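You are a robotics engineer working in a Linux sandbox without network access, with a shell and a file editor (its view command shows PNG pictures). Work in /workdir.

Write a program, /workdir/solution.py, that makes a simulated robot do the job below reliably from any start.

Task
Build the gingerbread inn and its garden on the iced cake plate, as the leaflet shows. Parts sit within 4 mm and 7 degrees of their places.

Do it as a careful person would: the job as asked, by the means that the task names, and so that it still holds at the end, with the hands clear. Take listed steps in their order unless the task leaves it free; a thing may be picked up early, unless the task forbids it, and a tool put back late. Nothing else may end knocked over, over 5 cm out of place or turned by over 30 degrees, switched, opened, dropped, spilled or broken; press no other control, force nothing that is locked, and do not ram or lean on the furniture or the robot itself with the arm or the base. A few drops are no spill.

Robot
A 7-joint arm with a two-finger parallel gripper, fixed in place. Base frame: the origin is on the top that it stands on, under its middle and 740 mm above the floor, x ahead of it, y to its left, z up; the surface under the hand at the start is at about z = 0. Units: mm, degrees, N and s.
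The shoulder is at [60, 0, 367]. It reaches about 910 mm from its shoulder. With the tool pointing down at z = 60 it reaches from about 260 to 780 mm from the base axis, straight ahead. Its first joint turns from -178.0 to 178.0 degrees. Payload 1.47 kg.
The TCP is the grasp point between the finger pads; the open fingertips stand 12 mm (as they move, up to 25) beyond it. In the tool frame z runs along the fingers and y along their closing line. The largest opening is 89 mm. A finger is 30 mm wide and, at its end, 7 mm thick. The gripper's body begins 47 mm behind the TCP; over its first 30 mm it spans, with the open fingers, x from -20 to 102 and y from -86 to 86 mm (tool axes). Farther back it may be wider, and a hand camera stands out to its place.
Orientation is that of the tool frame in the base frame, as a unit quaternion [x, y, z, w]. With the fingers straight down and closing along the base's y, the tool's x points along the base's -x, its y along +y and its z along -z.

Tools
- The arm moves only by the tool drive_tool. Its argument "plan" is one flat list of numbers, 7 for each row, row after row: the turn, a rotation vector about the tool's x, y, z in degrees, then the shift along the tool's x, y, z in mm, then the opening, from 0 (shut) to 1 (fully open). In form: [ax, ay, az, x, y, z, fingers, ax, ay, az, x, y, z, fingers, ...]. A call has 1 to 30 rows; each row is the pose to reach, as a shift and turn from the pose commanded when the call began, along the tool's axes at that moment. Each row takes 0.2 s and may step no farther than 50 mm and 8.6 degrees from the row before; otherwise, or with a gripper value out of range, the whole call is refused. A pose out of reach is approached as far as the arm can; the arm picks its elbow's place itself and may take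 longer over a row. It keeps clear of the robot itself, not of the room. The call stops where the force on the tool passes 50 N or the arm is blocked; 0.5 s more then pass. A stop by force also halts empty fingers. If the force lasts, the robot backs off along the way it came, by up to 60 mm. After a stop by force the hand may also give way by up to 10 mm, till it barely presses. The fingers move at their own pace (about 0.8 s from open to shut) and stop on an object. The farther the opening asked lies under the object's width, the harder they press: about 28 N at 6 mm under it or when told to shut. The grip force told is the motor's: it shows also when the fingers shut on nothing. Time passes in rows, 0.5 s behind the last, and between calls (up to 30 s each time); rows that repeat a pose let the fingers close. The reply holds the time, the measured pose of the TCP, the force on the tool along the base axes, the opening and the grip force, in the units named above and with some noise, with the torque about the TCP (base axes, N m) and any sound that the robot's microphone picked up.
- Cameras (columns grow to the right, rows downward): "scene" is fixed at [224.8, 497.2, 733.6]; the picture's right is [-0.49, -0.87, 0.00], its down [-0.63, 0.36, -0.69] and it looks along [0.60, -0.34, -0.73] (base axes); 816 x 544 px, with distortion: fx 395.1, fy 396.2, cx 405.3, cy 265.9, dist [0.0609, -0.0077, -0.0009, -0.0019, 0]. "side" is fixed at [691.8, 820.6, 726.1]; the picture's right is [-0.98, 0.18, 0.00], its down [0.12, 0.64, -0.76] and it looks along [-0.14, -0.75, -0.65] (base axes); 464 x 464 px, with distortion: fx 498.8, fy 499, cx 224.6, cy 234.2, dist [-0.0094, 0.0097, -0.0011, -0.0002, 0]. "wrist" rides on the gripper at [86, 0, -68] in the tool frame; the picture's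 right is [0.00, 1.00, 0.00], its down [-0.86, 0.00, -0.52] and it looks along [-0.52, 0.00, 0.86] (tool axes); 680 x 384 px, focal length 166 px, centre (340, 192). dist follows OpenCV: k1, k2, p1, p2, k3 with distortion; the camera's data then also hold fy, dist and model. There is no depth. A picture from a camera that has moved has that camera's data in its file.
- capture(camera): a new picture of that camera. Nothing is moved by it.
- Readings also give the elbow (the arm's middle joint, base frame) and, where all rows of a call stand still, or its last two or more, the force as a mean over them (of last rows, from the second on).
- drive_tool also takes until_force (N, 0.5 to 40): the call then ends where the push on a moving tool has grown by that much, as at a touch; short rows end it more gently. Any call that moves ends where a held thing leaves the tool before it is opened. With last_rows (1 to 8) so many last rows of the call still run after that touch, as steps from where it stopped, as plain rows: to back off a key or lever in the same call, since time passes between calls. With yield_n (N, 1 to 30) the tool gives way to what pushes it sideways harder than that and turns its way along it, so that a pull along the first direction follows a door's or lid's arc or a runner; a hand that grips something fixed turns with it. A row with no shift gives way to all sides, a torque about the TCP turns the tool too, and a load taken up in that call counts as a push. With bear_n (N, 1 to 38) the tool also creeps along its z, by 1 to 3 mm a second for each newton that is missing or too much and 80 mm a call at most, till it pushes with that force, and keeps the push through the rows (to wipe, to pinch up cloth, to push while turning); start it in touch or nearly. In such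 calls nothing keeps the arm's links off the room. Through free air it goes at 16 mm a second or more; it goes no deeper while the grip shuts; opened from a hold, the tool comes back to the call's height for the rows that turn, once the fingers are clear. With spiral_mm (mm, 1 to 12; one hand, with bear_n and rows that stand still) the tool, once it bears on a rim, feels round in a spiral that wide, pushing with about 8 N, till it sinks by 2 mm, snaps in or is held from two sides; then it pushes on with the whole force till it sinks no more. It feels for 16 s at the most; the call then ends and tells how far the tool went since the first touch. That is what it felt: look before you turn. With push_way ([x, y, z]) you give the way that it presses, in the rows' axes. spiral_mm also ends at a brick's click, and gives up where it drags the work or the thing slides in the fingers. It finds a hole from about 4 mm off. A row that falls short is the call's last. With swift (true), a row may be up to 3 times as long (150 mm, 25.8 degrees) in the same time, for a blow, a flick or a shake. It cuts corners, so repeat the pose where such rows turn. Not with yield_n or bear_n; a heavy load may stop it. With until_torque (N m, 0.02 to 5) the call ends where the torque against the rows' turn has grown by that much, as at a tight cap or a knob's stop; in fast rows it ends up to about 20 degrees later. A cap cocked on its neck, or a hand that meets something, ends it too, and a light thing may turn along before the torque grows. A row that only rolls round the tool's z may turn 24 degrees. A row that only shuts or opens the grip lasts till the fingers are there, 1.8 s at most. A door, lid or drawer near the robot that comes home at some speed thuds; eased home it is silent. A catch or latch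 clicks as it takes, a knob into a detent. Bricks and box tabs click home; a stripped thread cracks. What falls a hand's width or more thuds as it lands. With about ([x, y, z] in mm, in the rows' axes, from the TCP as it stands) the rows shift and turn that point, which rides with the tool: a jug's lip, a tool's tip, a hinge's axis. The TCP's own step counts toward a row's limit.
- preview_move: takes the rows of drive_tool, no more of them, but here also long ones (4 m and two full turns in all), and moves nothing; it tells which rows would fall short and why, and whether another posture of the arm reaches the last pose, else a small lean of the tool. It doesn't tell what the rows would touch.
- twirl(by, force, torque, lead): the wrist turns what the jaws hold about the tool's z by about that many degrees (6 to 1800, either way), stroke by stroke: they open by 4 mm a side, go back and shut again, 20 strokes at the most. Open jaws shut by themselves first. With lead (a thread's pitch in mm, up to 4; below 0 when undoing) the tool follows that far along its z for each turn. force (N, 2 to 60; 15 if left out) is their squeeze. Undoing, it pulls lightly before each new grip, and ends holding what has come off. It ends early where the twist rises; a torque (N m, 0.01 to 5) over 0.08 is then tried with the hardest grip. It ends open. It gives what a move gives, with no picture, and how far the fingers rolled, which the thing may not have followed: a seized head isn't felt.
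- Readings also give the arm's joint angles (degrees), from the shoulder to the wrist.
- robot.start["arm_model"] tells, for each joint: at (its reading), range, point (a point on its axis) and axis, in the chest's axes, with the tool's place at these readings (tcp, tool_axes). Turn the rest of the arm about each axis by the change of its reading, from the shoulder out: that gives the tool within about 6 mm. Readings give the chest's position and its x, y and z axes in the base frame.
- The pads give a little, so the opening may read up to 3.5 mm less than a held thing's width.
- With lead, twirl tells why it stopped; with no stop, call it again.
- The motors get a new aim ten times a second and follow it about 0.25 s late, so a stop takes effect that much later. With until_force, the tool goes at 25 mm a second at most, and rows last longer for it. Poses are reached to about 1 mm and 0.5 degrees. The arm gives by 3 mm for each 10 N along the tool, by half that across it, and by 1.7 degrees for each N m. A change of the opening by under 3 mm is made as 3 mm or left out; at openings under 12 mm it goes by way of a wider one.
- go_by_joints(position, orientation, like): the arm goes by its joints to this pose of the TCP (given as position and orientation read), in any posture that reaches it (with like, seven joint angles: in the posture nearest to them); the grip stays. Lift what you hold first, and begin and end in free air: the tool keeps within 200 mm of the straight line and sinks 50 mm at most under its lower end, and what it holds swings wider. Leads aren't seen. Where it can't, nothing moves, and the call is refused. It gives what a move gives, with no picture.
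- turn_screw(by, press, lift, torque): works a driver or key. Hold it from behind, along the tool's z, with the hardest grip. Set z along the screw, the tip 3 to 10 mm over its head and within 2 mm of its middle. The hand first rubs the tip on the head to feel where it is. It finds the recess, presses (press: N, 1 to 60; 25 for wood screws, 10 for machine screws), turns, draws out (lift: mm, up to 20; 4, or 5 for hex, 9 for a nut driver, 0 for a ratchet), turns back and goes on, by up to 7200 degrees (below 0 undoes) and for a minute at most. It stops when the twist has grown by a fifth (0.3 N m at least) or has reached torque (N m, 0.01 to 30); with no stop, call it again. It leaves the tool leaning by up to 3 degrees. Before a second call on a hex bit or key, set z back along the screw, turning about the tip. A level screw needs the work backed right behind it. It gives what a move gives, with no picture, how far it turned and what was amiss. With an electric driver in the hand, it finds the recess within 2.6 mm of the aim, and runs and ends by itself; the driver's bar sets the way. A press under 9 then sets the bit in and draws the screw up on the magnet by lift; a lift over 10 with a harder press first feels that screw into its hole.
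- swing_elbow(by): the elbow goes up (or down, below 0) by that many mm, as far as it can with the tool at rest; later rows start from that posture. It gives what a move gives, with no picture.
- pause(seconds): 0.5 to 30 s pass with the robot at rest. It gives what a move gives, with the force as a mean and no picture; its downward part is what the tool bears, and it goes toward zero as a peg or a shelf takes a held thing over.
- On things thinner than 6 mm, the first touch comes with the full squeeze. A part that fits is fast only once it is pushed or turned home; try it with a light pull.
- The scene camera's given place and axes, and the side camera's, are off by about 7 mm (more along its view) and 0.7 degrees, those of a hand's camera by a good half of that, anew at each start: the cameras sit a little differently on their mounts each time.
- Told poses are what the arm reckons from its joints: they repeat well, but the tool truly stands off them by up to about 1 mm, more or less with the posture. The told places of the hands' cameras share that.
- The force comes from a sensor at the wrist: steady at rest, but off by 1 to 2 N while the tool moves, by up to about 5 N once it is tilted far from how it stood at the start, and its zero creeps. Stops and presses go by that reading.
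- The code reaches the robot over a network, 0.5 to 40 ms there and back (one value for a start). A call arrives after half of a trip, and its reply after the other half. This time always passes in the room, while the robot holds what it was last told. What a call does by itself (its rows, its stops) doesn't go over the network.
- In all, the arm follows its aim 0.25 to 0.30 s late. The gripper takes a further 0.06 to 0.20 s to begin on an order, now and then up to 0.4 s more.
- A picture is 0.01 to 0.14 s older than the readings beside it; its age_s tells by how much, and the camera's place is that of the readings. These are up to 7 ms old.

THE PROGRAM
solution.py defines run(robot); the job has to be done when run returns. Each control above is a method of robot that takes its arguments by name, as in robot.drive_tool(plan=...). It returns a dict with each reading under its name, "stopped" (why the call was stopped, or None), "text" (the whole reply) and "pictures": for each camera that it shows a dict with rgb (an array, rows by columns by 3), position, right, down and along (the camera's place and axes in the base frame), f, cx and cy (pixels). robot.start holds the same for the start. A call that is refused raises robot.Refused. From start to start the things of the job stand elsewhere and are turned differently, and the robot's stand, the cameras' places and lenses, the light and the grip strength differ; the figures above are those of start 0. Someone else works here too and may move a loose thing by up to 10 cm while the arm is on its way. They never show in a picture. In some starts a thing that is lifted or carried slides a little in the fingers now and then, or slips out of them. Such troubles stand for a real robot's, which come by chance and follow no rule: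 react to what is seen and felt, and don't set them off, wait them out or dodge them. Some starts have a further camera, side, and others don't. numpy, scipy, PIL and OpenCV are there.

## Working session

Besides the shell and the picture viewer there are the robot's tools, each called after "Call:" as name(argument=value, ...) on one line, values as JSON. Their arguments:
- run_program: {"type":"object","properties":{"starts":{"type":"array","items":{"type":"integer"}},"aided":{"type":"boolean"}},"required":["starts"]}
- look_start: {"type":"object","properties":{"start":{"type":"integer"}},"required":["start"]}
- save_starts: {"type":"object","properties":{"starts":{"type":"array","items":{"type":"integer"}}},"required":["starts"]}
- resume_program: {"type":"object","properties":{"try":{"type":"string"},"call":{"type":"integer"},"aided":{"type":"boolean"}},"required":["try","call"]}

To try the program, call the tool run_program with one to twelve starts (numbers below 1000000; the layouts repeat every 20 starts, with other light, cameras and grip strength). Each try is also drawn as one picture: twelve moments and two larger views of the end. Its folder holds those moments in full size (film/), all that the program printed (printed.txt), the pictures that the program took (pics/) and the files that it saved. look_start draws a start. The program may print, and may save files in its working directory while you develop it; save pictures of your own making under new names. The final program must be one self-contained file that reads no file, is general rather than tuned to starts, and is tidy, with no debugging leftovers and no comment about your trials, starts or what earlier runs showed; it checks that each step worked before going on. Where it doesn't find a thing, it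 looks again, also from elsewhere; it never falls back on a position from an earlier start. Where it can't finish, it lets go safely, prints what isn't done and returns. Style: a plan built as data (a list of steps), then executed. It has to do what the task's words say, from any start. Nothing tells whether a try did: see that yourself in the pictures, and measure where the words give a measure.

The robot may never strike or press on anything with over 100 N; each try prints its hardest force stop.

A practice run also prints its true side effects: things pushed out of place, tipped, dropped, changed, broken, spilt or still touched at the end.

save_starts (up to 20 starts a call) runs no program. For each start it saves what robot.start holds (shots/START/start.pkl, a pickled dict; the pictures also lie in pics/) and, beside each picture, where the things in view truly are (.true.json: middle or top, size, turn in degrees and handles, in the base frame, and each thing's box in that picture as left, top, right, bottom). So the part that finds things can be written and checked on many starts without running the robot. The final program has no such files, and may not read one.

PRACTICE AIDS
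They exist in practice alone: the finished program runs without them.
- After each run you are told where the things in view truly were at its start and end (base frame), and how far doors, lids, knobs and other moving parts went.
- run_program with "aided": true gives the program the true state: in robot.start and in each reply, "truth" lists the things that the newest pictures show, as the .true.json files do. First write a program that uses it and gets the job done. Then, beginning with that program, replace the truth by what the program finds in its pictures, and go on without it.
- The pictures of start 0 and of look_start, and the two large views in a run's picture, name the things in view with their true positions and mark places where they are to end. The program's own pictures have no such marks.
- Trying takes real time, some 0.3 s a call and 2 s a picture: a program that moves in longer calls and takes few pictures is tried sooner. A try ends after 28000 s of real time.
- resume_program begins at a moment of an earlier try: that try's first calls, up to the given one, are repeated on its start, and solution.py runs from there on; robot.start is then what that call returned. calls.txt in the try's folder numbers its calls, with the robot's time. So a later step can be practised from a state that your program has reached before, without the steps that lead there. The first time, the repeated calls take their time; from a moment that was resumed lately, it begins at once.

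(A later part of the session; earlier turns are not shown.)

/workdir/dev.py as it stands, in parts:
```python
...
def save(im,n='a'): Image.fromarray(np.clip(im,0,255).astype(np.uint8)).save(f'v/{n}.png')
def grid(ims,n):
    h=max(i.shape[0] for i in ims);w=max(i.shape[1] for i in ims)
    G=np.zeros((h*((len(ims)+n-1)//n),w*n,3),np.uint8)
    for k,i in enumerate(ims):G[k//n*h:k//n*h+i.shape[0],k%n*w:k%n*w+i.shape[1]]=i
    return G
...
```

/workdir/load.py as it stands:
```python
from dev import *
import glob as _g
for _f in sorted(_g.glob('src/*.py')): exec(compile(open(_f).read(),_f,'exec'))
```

```bash
cd /workdir && python3 - <<'E'
from dev import *
ims=[]
for s in (0,4,6,12,13,5):
    im=np.array(Image.open(f'runs/013_start{s}/film.png').convert('RGB'))
    ims.append(cv2.resize(im[600:,:640],None,fx=1.3,fy=1.3,interpolation=cv2.INTER_CUBIC))
save(grid(ims,2))
E
sed -n '/pick wall/,/^\[ 5[0-9]/p' runs/013_start0/log.txt | grep -v fit | cut -c1-170 | head -60;  sed -n '/pick wall/,/^\[ 36/p' runs/013_start5/log.txt | grep -v fit | cut -c1-170 | head -40
```

```text
[ 13   30.4] pick wall#0 c26 tool[ 0.  36.   0.  38.3  0.  61. ]
[ 14   62.9]     drive n18  at [-241.8 -166.   128.1] F [0.1 0.4 0.4] M [-56.5 -14.5  30. ] w 50.0 g 0.2 J7 40.5  
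[ 16   64.3]     drive n4  at [-242.1 -165.6  109.5] F [0.1 0.4 0.3] M [-63.5 -21.6  40. ] w 22.0 g 0.0 J7 41.3  
[ 17   66.9]     drive n10 {'until_force': 5} at [-242.2 -165.8   75.2] F [0.2 0.5 0.2] M [-77.8   6.6  50. ] w 22.0 g 0.1 J7 44.4  
[ 18   68.5]     drive n3  at [-242.3 -165.9   75.3] F [0.1 0.6 0.2] M [-92.   20.7  70. ] w 7.6 g 21.7 J7 44.4  
[ 19   68.5]       truth-model: wall#0 [-0.3 -0.4 -0.2] tilt 0/0 yaw 0 ; split fir#7 [-0.1 -3.2  0. ] tilt 0/0 yaw 0 ; sign#12 [-0.6 -2.9  0.5] tilt 0/0 yaw 0
[ 20   70.4]     drive n6  at [-242.5 -165.6  105.9] F [ 0.2  0.1 -0.1] M [-42.3 -14.4  20. ] w 7.6 g 22.6 J7 42.0  
[ 21   70.4]       truth-model: wall#0 [ 0.7  0.4 -0.6] tilt 0/0 yaw 1 ; split fir#7 [-0.1 -3.2  0. ] tilt 0/0 yaw 0 ; sign#12 [-0.6 -2.9  0.5] tilt 0/0 yaw 0
[ 21   70.4] put wall#0 wall@[55.  35.5] c26 tool[ 0.  36.   0.  38.3  0.  61. ]
[ 22   76.4]     drive n26  at [ 55.2  73.3 120.4] F [0.3 0.3 0.1] M [ 20.8  77.9 -10. ] w 7.6 g 22.4 J7 -125.3  
[ 23   76.4]       truth-model: wall#0 [-0.2 -0.2 -0.2] tilt 0/0 yaw -0 ; split fir#7 [-0.1 -3.2  0. ] tilt 0/0 yaw 0 ; sign#12 [-0.6 -2.9  0.5] tilt 0/0 yaw 0
[ 24   78.3]     drive n5  at [ 55.3  73.4 104. ] F [-0.2  0.4 -0.3] M [-14.4  28.2  50. ] w 7.6 g 22.5 J7 -127.5  
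[ 25   78.3]       truth-model: wall#0 [-0.5 -0.2 -0.4] tilt 0/0 yaw 0 ; split fir#7 [-0.1 -3.2  0. ] tilt 0/0 yaw 0 ; sign#12 [-0.6 -2.9  0.5] tilt 0/0 yaw 0
[ 26   79.9]     drive n3  at [ 55.4  73.4 102.9] F [-0.2  0.4 -0.2] M [-7.3 21.2 50. ] w 7.6 g 22.3 J7 -127.4  
[ 27   81.9]     drive n7 {'until_force': 5} at [54.8 73.6 91.8] F [-0.1  0.4 -0.2] M [-14.5  42.3  20. ] w 7.6 g 22.8 J7 -126.8  
[ 28   83.2]     drive n3  at [54.9 73.6 91.9] F [-0.   0.1  0.3] M [ 6.8 35.4 20. ] w 14.8 g 0.0 J7 -126.6  
[ 29   85.6]     drive n9  at [ 54.5  73.4 141.3] F [-0.1  0.2  0.2] M [-14.5  42.3  20. ] w 14.8 g 0.2 J7 -123.1  
[ 30   85.6]       truth-model: split fir#7 [-0.1 -3.2  0. ] tilt 0/0 yaw 0 ; sign#12 [-0.6 -2.9  0.5] tilt 0/0 yaw 0
[ 30   85.6] pick wall#1 c18 tool[ 0.  18.   0.  31.5  0.  64.4]
[ 31  101.2]     drive n22  at [-247.7 -112.6  125.6] F [ 0.4  0.2 -0.1] M [-42.9  56.3   9.9] w 49.6 g 0.1 J7 43.4  
[ 32  101.2]       truth-model: split fir#7 [-0.1 -3.2  0. ] tilt 0/0 yaw 0 ; sign#12 [-0.6 -2.9  0.5] tilt 0/0 yaw 0
[ 33  102.7]     drive n4  at [-248.4 -113.9  107.6] F [ 0.2 -0.1  0.1] M [-7.3 35.3 10. ] w 21.6 g 0.0 J7 43.8  
[ 34  105.8]     drive n9 {'until_force': 5} at [-248.3 -114.3   78.4] F [0.5 0.1 2.8] M [ 56.7 -13.7  -9.9] w 22.0 g 0.4 J7 44.7  
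[ 35  107.4]     drive n3  at [-248.2 -114.9   78.5] F [ 1.1 -0.1  4.3] M [148.5   8.2 -39.8] w 7.6 g 21.4 J7 45.0  
[ 36  107.4]       truth-model: wall#1 [-0.   0.1 -0. ] tilt 0/0 yaw 1 ; roof#2 [-0.7 -5.4  0. ] tilt 5/0 yaw 0
[ 37  110.2]     drive n6  at [-248.2 -113.8  107.8] F [ 0.4  0.4 -0.2] M [-56.8  27.9   9.9] w 7.6 g 21.6 J7 44.2  
[ 38  110.2]       truth-model: wall#1 [ 0.6  0.  -0.5] tilt 0/0 yaw 0 ; roof#2 [-0.7 -6.8  0. ] tilt 6/0 yaw 0
[ 38  110.2] put wall#1 wall@[-55.   35.5] c18 tool[ 0.  18.   0.  31.5  0.  64.4]
[ 39  116.0]     drive n25  at [-55.6  68.  123.3] F [-0.1  0.2 -0. ] M [-7.1  7.  10. ] w 7.6 g 22.1 J7 -84.5  
[ 40  116.0]       truth-model: wall#1 [0.4 0.2 0.4] tilt 0/0 yaw -0 ; roof#2 [-0.7 -6.8  0. ] tilt 6/0 yaw 0
[ 41  117.9]     drive n5  at [-54.8  67.2 107.6] F [-0.1  0.4 -0.1] M [-21.4  21.1  19.9] w 7.6 g 22.1 J7 -86.8  
[ 42  117.9]       truth-model: wall#1 [-0.4 -0.5 -0.1] tilt 0/0 yaw 0 ; roof#2 [-0.7 -6.8  0. ] tilt 6/0 yaw 0
[ 43  119.5]     drive n3  at [-55.   66.7 106.5] F [-0.1  0.2 -0.3] M [-14.2  -0.1  20. ] w 7.6 g 21.8 J7 -87.0  
[ 44  121.4]     drive n7 {'until_force': 5} at [-55.2  67.4  94.7] F [-0.1 -0.  -0.1] M [-21.2  -7.2  20. ] w 7.6 g 22.2 J7 -89.2  
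[ 45  122.8]     drive n3  at [-55.1  67.5  94.7] F [ 0.1 -0.1  0.2] M [21.  35.5 10. ] w 14.8 g 0.0 J7 -89.2  
[ 46  125.0]     drive n8  at [-55.6  67.6 145. ] F [-0.1  0.1  0.1] M [-7.1  7.  10. ] w 14.8 g 0.1 J7 -82.9  
[ 47  125.0]       truth-model: roof#2 [-0.7 -6.8  0. ] tilt 6/0 yaw 0
[ 47  125.0] pick gable#4 c0 tool[  0.   -0.  180.    0.   -0.  124.1]
[ 48  131.1]     drive n21  at [-278.9   43.8  188.6] F [0.1 0.1 0. ] M [-28.5  28.1  -0. ] w 49.6 g 0.1 J7 21.4  
[ 49  131.1]       truth-model: roof#2 [-0.7 -6.8  0. ] tilt 6/0 yaw 0
[ 50  132.6]     drive n4  at [-279.4   42.1  169.7] F [0.1 0.  0.1] M [-0.2 28.3 10. ] w 21.6 g 0.0 J7 21.3  
[ 13   30.8] pick wall#0 c35 tool[  0.  -42.    0.  -64.3   0.   50.4]
[ 14   67.4]     drive n30  at [-158.  -134.7  132.4] F [-0.  -0.1  0.1] M [34.7 -9.9 10. ] w 50.0 g 0.0 J7 -31.4  
[ 15   70.6]     drive n13  at [-206.5 -166.2  127.6] F [0.  0.  0.1] M [ 6.5 -7.6 -0. ] w 50.0 g 0.1 J7 -88.8  
[ 16   70.6]       truth-model: wall#1 [-9.6  0.   0. ] tilt 0/0 yaw 0 ; gable#5 [-10.2  -0.    0.5] tilt 0/0 yaw 0 ; roof#3 [-9.5 -0.4  0. ] tilt 0/0 yaw 0 ; split fir#6
[ 17   72.1]     drive n4  at [-213.2 -166.5  108.2] F [-0.1  0.1  0. ] M [ 6.5 -7.6 20. ] w 21.9 g 0.0 J7 -89.3  
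[ 18   75.1]     drive n12 {'until_force': 5} at [-213.2 -166.5   65. ] F [-0.3  0.   0. ] M [ 18.3 -37.    0. ] w 21.9 g 0.0 J7 -88.7  
[ 19   76.7]     drive n3  at [-213.3 -167.2   65.4] F [-1.   0.1  2.1] M [105.1 -15.7 -40. ] w 7.7 g 16.2 J7 -88.8  
[ 20   76.7]       truth-model: wall#1 [-5.7 -2.   0. ] tilt 0/0 yaw 0 ; gable#5 [-6.7 -2.1  0.5] tilt 0/0 yaw 0 ; roof#3 [-5.9 -2.4  0. ] tilt 0/0 yaw 0 ; split fir#6 [-
[ 21   78.6]     drive n6  at [-212.6 -166.4   94.2] F [-0.1  0.2 -0.4] M [ -3.5 -42.3  10. ] w 7.7 g 16.7 J7 -88.9  
[ 22   78.6]       truth-model: wall#1 [-5.7 -2.   0. ] tilt 0/0 yaw 0 ; gable#5 [-6.7 -2.1  0.5] tilt 0/0 yaw 0 ; roof#3 [-5.9 -2.4  0. ] tilt 0/0 yaw 0 ; split fir#6 [-
[ 22   78.6] put wall#0 wall@[55.  35.5] c35 tool[  0.  -42.    0.  -64.3   0.   50.4]
[ 23   84.6]     drive n26  at [ 54.9 -28.3 109.8] F [ 0.2 -0.1 -0.4] M [-12.9  15.3  40. ] w 7.7 g 16.3 J7 -14.6  
[ 24   84.6]       truth-model: wall#1 [-5.7 -2.   0. ] tilt 0/0 yaw 0 ; gable#5 [-6.7 -2.1  0.5] tilt 0/0 yaw 0 ; roof#3 [-5.9 -2.4  0. ] tilt 0/0 yaw 0 ; split fir#6 [-
[ 25   86.5]     drive n5  at [ 55.1 -28.2  94.1] F [-0.1 -0.2 -0.8] M [ 41.1 -17.5  -0. ] w 7.7 g 16.1 J7 -14.3  
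[ 26   86.5]       truth-model: wall#1 [-5.7 -2.   0. ] tilt 0/0 yaw 0 ; gable#5 [-6.7 -2.1  0.5] tilt 0/0 yaw 0 ; roof#3 [-5.9 -2.4  0. ] tilt 0/0 yaw 0 ; split fir#6 [-
[ 26   86.5] SLIDE? wall [-0.   0.4 -0.1  3.4  0.1 -0.1]
[ 27   88.1]     drive n3  at [ 55.4 -31.7  92.7] F [-0.1  0.  -0.9] M [ 34.6 -10.   -0. ] w 7.7 g 15.7 J7 -15.0  
[ 28   90.0]     drive n7 {'until_force': 5} at [ 55.3 -32.5  82.2] F [-0.1 -0.7  1. ] M [198.5  -2.5   9.8] w 7.7 g 16.4 J7 -14.9  
[ 29   91.4]     drive n3  at [ 55.4 -32.1  81.2] F [ 0.1 -0.1 -0.1] M [29.4 11.7 30. ] w 14.8 g 0.0 J7 -14.5  
[ 30   93.8]     drive n9  at [ 56.1 -32.1 130.9] F [-0.2  0.2 -0.4] M [ 27.  -16.5  -0. ] w 14.8 g 0.0 J7 -14.9  
[ 31   93.8]       truth-model: wall#1 [-5.7 -2.   0. ] tilt 0/0 yaw 0 ; gable#5 [-6.7 -2.1  0.5] tilt 0/0 yaw 0 ; roof#3 [-5.9 -2.4  0. ] tilt 0/0 yaw 0 ; split fir#6 [-
[ 31   93.8] pick wall#1 c25 tool[ 0.  30.   0.  36.2  0.  65.4]
[ 32  112.7]     drive n24  at [-237.9 -111.8  128. ] F [-0.1  0.1 -0.1] M [ 0. -0. 10.] w 50.0 g 0.0 J7 66.4  
[ 33  112.7]       truth-model: wall#1 [-5.7 -2.   0. ] tilt 0/0 yaw 0 ; gable#5 [-6.7 -2.1  0.5] tilt 0/0 yaw 0 ; roof#3 [-5.9 -2.4  0. ] tilt 0/0 yaw 0 ; split fir#6 [-
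[ 34  114.2]     drive n4  at [-243.5 -113.6  109. ] F [ 0.   0.1 -0.3] M [-19.4  22.9  20. ] w 21.9 g 0.0 J7 66.1  
[ 35  117.0]     drive n9 {'until_force': 5} at [-242.6 -115.1   82.5] F [-0.7 -0.2  0.8] M [   4.8 -113.9   -0.1] w 21.9 g 0.1 J7 66.6 stopped in row 9: the force on the
[ 35  117.0] !! TROUBLE in pick the fingers met something (stopped in row 9: the force on the tool changed by as much as was asked; the commanded pose now lies on the row
[ 35  117.0] EVENT wall the fingers met something (stopped in row 9: the force on the tool changed by as much as was asked; the commanded pose now lies on the row's line,
[ 37  118.6]     drive n3  at [-243.1 -115.2   81.9] F [0.  0.1 0.2] M [-15.2 -12.9  20. ] w 34.0 g 0.0 J7 66.6  
[ 38  120.8]     drive n8  at [-242.6 -115.3  131.8] F [ 0.1  0.1 -0.1] M [-5.3 21.7 10. ] w 34.0 g 0.1 J7 64.9  
[ 39  124.4]     drive n15  at [-200.8  -48.9  189.5] F [ 0.3 -0.  -0.3] M [11.1 48.7 20. ] w 88.7 g 0.1 J7 5.7  
[ 40  124.4]       truth-model: roof#2 [-1.6  8.2  0. ] tilt 11/0 yaw 0
[ 41  129.5]     drive n22  at [-200.4  -49.2  190.1] F [ 0.3  0.1 -0.1] M [-18.2  37.   20. ] w 88.7 g 0.0 J7 -90.2  
[ 42  129.5]       truth-model: roof#2 [-1.6  8.2  0. ] tilt 11/0 yaw 0
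[ 43  136.2]     drive n30  at [-200.9  -49.4  189.4] F [ 0.1  0.1 -0.4] M [-12.9  15.2  20. ] w 88.7 g 0.0 J7 90.2  
[ 44  138.0]     drive n6  at [-200.9  -49.8  189.5] F [0.  0.1 0. ] M [-28.2   2.3  10. ] w 88.7 g 0.2 J7 99.9  
[ 45  138.0]       truth-model: roof#2 [-1.6  8.2  0. ] tilt 11/0 yaw 0
[ 46  138.0]       truth-model: roof#2 [-1.6  8.2  0. ] tilt 11/0 yaw 0
[ 46  138.0] LANDED wall [-279.8 -114.2   43.9] tilt 0 yaw 0.30308106255171197 {'name': 'gingerbread side wall', 'centre': [867.0, -10.0, 44.0], 'size': [130.0, 8.0, 60.0
[ 46  138.0] pick wall#1 c26 tool[ 0.  30.   0.  48.2  0.  59.4]
```

View /workdir/v/a.png

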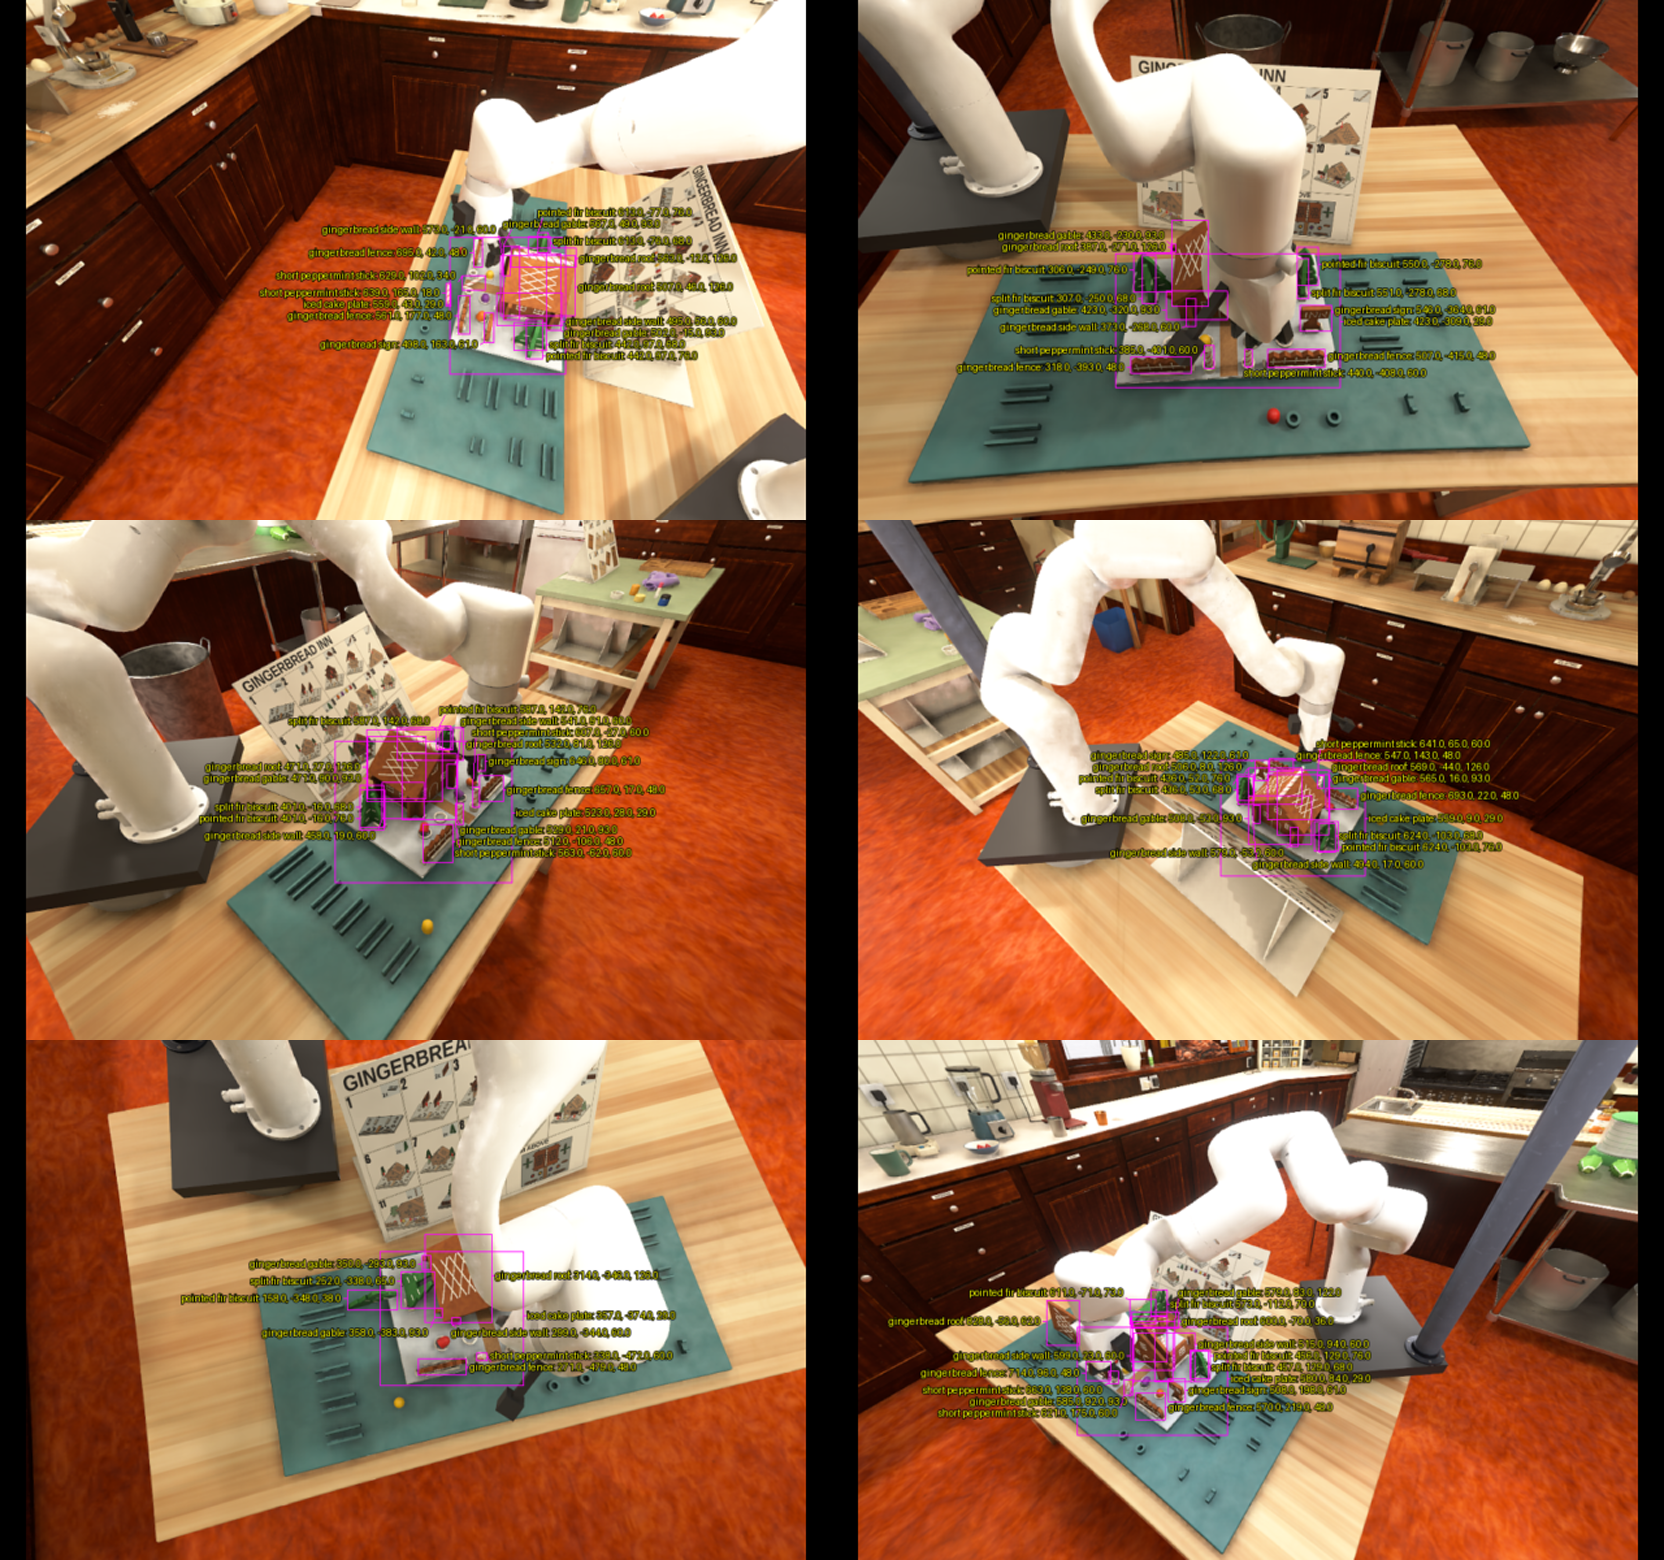

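```bash
cd /workdir && sed -n '/^\[ 99/,/^\[112/p' runs/013_start1/log.txt | grep -v "fit\|truth-m" | cut -c1-420 | head -24; cat t.py; grep -h "^\[.*pick" runs/013_start{2,7,11,12,10}/log.txt | cut -c14-90 | awk '{printf "%s | ", $0; if (NR%2==0) print ""}' | head -60
```

```text
[ 99  182.3]     drive n30  at [  0.5  -9.  189.5] F [-0.3  0.2 -0.2] M [-44.9 -45.6   0.1] w 88.7 g 0.0 J7 128.1  
[100  184.0]     drive n6  at [  0.3  -9.  189.3] F [-0.4 -0.1  0. ] M [ 13.7 -61.7 -10. ] w 88.7 g 0.0 J7 138.3  
[102  184.0] LANDED gable [ 1.2 80.5 92.6] tilt 0 yaw 0.07339495454741041 {'name': 'gingerbread gable', 'centre': [170.0, 431.0, 93.0], 'size': [178.0, 8.0, 125.0], 'yaw': 96.0, 'tilt': 0, 'foot_top_z': [30.0, 155.0]}
[102  184.0] pick gable#5 c0 tool[  0.   -0.    0.   -0.    0.  124.1]
[103  189.1]     drive n26  at [  1.1  62.2 202.8] F [-0.4 -0.3 -0.3] M [ 33.6 -63.8 -10. ] w 49.7 g 0.0 J7 42.5  out of reach, approached as far as the arm can: row 19 (row 19: joint 1 at its end (1 is at the shoulder); short by 6.0 mm and 7.0 degrees)
[103  189.1] !! TROUBLE in pick the way was blocked (out of reach)
[103  189.1] EVENT gable the way was blocked (out of reach) model at [-0.   0.1  0.1  1.1 80.5 30.1] home [-280.   94.   14.]
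[105  190.5]     drive n3  at [  1.1  62.2 202.8] F [-0.6 -0.2 -0.2] M [ 40.4 -94.7  -0. ] w 61.6 g 0.0 J7 42.6  
[106  192.4]     drive n7  at [  0.5  62.3 252.8] F [-0.2  0.3 -0.2] M [-53.9 -34.6   0.1] w 61.6 g 0.1 J7 40.0  
[107  194.2]     drive n9  at [  0.9  75.  208. ] F [-0.3  0.1  0.1] M [ -5.2 -49.7   0. ] w 88.7 g 0.0 J7 41.5  out of reach, approached as far as the arm can: row 4 (row 4: joint 1 at its end (1 is at the shoulder); short by 3.0 mm and 0.0 degrees)
[107  194.2] Traceback (most recent call last):
  File "solution.py", line 1248, in run
    b.pick(part, grip)
    ~~~~~~^^^^^^^^^^^^
  File "solution.py", line 1196, in g
    try: return f(self, *a, **k)
                ~^^^^^^^^^^^^^^^
  File "solution.py", line 1053, in pick
    self.travel(self.reach.within(raised(grip.source @ grip.tool, top - tips + 25), 3))
    ~~~~~~~~~~~^^^^^^^^^^^^^^^^^^^^^^^^^^^^^^^^^^^^^^^^^^^^^^^^^^^^^^^^^^^^^^^^^^^^^^^^
  File "solution.py", line 1020, in travel
    self.expect(arm.follow([way[:1], way[1:], [goal]], rest=2), "the way was blocked")
    ~~~~~~~~~~~^^^^^^^^^^^^^^^^^^^^^^^^^^^^^^^^^^^^^^^^^^^^^^^^^^^^^^^^^^^^^^^^^^^^^^^
  File "solution.py", line 1024, in expect
from load import *
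import time,sys
W=Frame(np.eye(4))
fixed=clouds(plate_solids(W)+board_solids(W));print(len(fixed))
for s in map(int,sys.argv[1:]):
    K=inv(plateT(s));reach=Reach(apply(K,[60,0,367]));env=np.vstack([fixed,surroundings(K)]);parts=kit_parts(W);print('== start',s,reach.shoulder)
    for no,kind,stuff,places in LEAFLET:
        mine=[p for p in parts if p.kind==kind and p.stuff==stuff];out=[]
        for order in itertools.permutations(places):
            t=time.time();row=[]
            for k,(p,pl) in enumerate(zip(mine,order)):
                pts=np.vstack([env,clouds([q for q in parts if q is not p])])
                g=choose_grip(reach,kind,p.pose,pl,pts,pts,k>0);p.local=pl
                if g is None: row.append('NONE');continue
                G=g.tool;T=g.source@G;U=g.place@G;tip=apply(G,[0,0,fingertip(p.width)])
                row.append(f'c{g.cost:.0f} x{tip[0]:.0f} z{tip[2]:.0f} l{np.degrees(np.arcsin(-G[0,2])):.0f} sp{reach.spare(T):.0f}/{reach.spare(U):.0f} r{reach.roll(T):.0f}/{reach.roll(U):.0f}')
            out.append(' ; '.join(row)+f' ({time.time()-t:.1f}s)')
            for p in mine:p.local=p.home
        for p,pl in zip(mine,places):p.local=pl
        print(f'{kind:11s}',' || '.join(out),flush=True)
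pick wall#0 c0 tool[ 0.  -0.   0.  -0.   0.  65.6] | pick wall#1 c1 tool[ 0.  -0.   0.  -0.   0.  65.6] | 
pick gable#4 c0 tool[  0.   -0.    0.   -0.    0.  124.1] | pick gable#5 c0 tool[  0.   -0.  180.    0.   -0.  124.1] | 
pick roof#2 c0 tool[  0.   -0.    0.   -0.    0.  101.6] | pick roof#3 c1 tool[  0.   -0.  180.    0.   -0.  101.6] | 
pick ridge#15 c19 tool[-46.6  -0.  173.9  -6.2  -0.   17.2] | pick split fir#6 c0 tool[ 0.  -0.   0.  -0.   0.  79.1] | 
pick split fir#7 c2 tool[ 0.   6.   0.   2.5  0.  76. ] | pick pointed fir#8 c7 tool[  0.   -0.  180.    0.   -0.  101.9] | 
pick pointed fir#9 c8 tool[  0.   -0.  180.  -21.   -0.   79.4] | pick orange gumdrop#17 c3 tool[ 0.  -0.   0.  -0.   0.  31.2] | 
pick purple gumdrop#19 c6 tool[ 0.  -6.   0.  -8.6  0.  31.1] | pick yellow gumdrop#16 c6 tool[ 0.  -6.   0.  -8.6  0.  31.1] | 
pick red gumdrop#18 c3 tool[ 0.  -0.   0.  -0.   0.  31.2] | pick sign#12 c7 tool[-28.2  -0.  177.8  -1.5  -0.   65.9] | 
pick fence#10 c2 tool[  0.   -0.  180.    0.   -0.   38.6] | pick fence#11 c2 tool[  0.   -0.  180.    0.   -0.   38.6] | 
pick stick#13 c0 tool[ 0.  -0.   0.  -0.   0.  65.7] | pick stick#14 c0 tool[ 0.  -0.   0.  -0.   0.  65.7] | 
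pick wall#0 c0 tool[ 0.  -0.   0.  -0.   0.  65.6] | pick wall#1 c1 tool[ 0.  -0.   0.  -0.   0.  65.6] | 
pick gable#4 c0 tool[  0.   -0.    0.   -0.    0.  124.1] | pick gable#5 c0 tool[  0.   -0.    0.   -0.    0.  124.1] | 
pick roof#2 c0 tool[  0.   -0.    0.   -0.    0.  101.6] | pick roof#3 c1 tool[  0.   -0.  180.    0.   -0.  101.6] | 
pick ridge#15 c16 tool[ 0.  24.   0.  10.   0.  18.4] | pick split fir#6 c0 tool[ 0.  -0.   0.  -0.   0.  79.1] | 
pick split fir#7 c2 tool[ 0.   6.   0.   2.5  0.  76. ] | pick pointed fir#8 c7 tool[  0.   -0.    0.   -0.    0.  101.9] | 
pick pointed fir#9 c7 tool[  0.   -0.  180.    0.   -0.  101.9] | pick orange gumdrop#17 c3 tool[ 0.  -0.   0.  -0.   0.  31.2] | 
pick purple gumdrop#19 c6 tool[ 0.  -6.   0.  -8.6  0.  31.1] | pick yellow gumdrop#16 c6 tool[ 0.  -6.   0.  -8.6  0.  31.1] | 
pick red gumdrop#18 c3 tool[ 0.  -0.   0.  -0.   0.  31.2] | pick sign#12 c5 tool[ 0.  12.   0.   5.1  0.  66.6] | 
pick fence#10 c2 tool[ 0.  -0.   0.  -0.   0.  38.6] | pick fence#11 c2 tool[ 0.  -0.   0.  -0.   0.  38.6] | 
pick stick#13 c0 tool[ 0.  -0.   0.  -0.   0.  65.7] | pick stick#14 c0 tool[ 0.  -0.   0.  -0.   0.  65.7] | 
pick wall#0 c0 tool[ 0.  -0.   0.  -0.   0.  65.6] | pick wall#1 c1 tool[ 0.  -0.   0.  -0.   0.  65.6] | 
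pick gable#4 c0 tool[  0.   -0.    0.   -0.    0.  124.1] | pick gable#5 c0 tool[  0.   -0.    0.   -0.    0.  124.1] | 
pick roof#2 c0 tool[  0.   -0.    0.   -0.    0.  101.6] | pick roof#3 c1 tool[  0.   -0.  180.    0.   -0.  101.6] | 
pick ridge#15 c22 tool[ 0.  36.   0.  14.4  0.  15.8] | pick split fir#6 c0 tool[ 0.  -0.   0.  -0.   0.  79.1] | 
pick split fir#7 c2 tool[ 0.   6.   0.   2.5  0.  76. ] | pick pointed fir#8 c7 tool[  0.   -0.    0.   -0.    0.  101.9] | 
pick pointed fir#9 c8 tool[ 0.  -0.   0.  21.   0.  79.4] | pick orange gumdrop#17 c3 tool[ 0.  -0.   0.  -0.   0.  31.2] | 
pick purple gumdrop#19 c6 tool[ 0.  -6.   0.  -8.6  0.  31.1] | pick yellow gumdrop#16 c6 tool[ 0.  -6.   0.  -8.6  0.  31.1] | 
pick red gumdrop#18 c3 tool[ 0.  -0.   0.  -0.   0.  31.2] | pick sign#12 c7 tool[-28.2  -0.  177.8  -1.5  -0.   65.9] | 
pick fence#10 c2 tool[ 0.  -0.   0.  -0.   0.  38.6] | pick fence#11 c2 tool[ 0.  -0.   0.  -0.   0.  38.6] | 
pick stick#13 c0 tool[ 0.  -0.   0.  -0.   0.  65.7] | pick stick#14 c0 tool[ 0.  -0.   0.  -0.   0.  65.7] | 
pick wall#0 c23 tool[-55.6  -0.  171.2 -38.3  -0.   61. ] | pick wall#1 c20 tool[ 0.  24.   0.  33.9  0.  66.5] | 
pick gable#4 c2 tool[  0.    6.    0.    2.5   0.  124. ] | pick gable#5 c1 tool[  0.   -0.    0.   -0.    0.  124.1] | 
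pick roof#2 c7 tool[-28.2  -0.  177.8  -7.5  -0.  100.4] | pick roof#3 c5 tool[-18.8  -0.  179.   -5.1  -0.  101.1] | 
pick ridge#15 c2 tool[ 0.  -0.   0.  -0.   0.  22.5] | pick split fir#6 c0 tool[  0.   -0.  180.    0.   -0.   79.1] | 
pick split fir#7 c0 tool[  0.   -0.  180.    0.   -0.   79.1] | pick pointed fir#8 c7 tool[  0.   -0.  180.    0.   -0.  101.9] | 
pick pointed fir#9 c7 tool[  0.   -0.    0.   -0.    0.  101.9] | pick orange gumdrop#17 c3 tool[ 0.  -0.   0.  -0.   0.  31.2] | 
pick purple gumdrop#19 c6 tool[ 0.  -6.   0.  -8.6  0.  31.1] | pick yellow gumdrop#16 c7 tool[  0.  -12.    0.   -5.1   0.   31.7] | 
!! TROUBLE in pick the part isn't where it was | pick yellow gumdrop#16 c6 tool[ 0.  -6.   0.  -8.6  0.  31.1] | 
!! TROUBLE in pick the part isn't where it was | pick red gumdrop#18 c3 tool[ 0.  -0.   0.  -0.   0.  31.2] | 
pick sign#12 c1 tool[ 0.  -0.   0.  -0.   0.  67.1] | pick fence#10 c2 tool[  0.   -0.  180.    0.   -0.   38.6] | 
pick fence#11 c2 tool[  0.   -0.  180.    0.   -0.   38.6] | pick stick#13 c0 tool[ 0.  -0.   0.  -0.   0.  65.7] | 
pick stick#14 c0 tool[ 0.  -0.   0.  -0.   0.  65.7] | pick wall#0 c21 tool[ 0.  36.   0.  32.3  0.  61. ] | 
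pick wall#1 c17 tool[ 0.  18.   0.  31.5  0.  64.4] | pick gable#4 c2 tool[  0.    6.    0.    2.5   0.  124. ] | 
pick gable#5 c0 tool[  0.   -0.    0.   -0.    0.  124.1] | pick roof#2 c7 tool[-28.2  -0.  177.8  -1.5  -0.  100.4] | 
pick roof#3 c5 tool[  0.   12.    0.    5.1   0.  101.1] | pick ridge#15 c2 tool[ 0.  -0.   0.  -0.   0.  22.5] | 
pick split fir#6 c0 tool[  0.   -0.  180.    0.   -0.   79.1] | pick split fir#7 c0 tool[  0.   -0.  180.    0.   -0.   79.1] | 
pick pointed fir#8 c7 tool[  0.   -0.    0.   -0.    0.  101.9] | pick pointed fir#9 c7 tool[  0.   -0.  180.    0.   -0.  101.9] | 
pick orange gumdrop#17 c3 tool[ 0.  -0.   0.  -0.   0.  31.2] | pick purple gumdrop#19 c6 tool[ 0.  -6.   0.  -8.6  0.  31.1] | 
pick yellow gumdrop#16 c6 tool[ 0.  -6.   0.  -8.6  0.  31.1] | pick red gumdrop#18 c3 tool[ 0.  -0.   0.  -0.   0.  31.2] | 
pick sign#12 c1 tool[ 0.  -0.   0.  -0.   0.  67.1] | pick fence#10 c2 tool[ 0.  -0.   0.  -0.   0.  38.6] | 
pick fence#11 c2 tool[  0.   -0.  180.    0.   -0.   38.6] | pick stick#13 c0 tool[ 0.  -0.   0.  -0.   0.  65.7] | 
pick stick#14 c0 tool[ 0.  -0.   0.  -0.   0.  65.7] | pick stick#14 c0 tool[ 0.  -0.   0.  -0.   0.  65.7] | 
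!! TROUBLE in pick the part isn't where it was | pick stick#14 c0 tool[ 0.  -0.   0.  -0.   0.  65.7] | 
!! TROUBLE in pick the part isn't where it was | 
```

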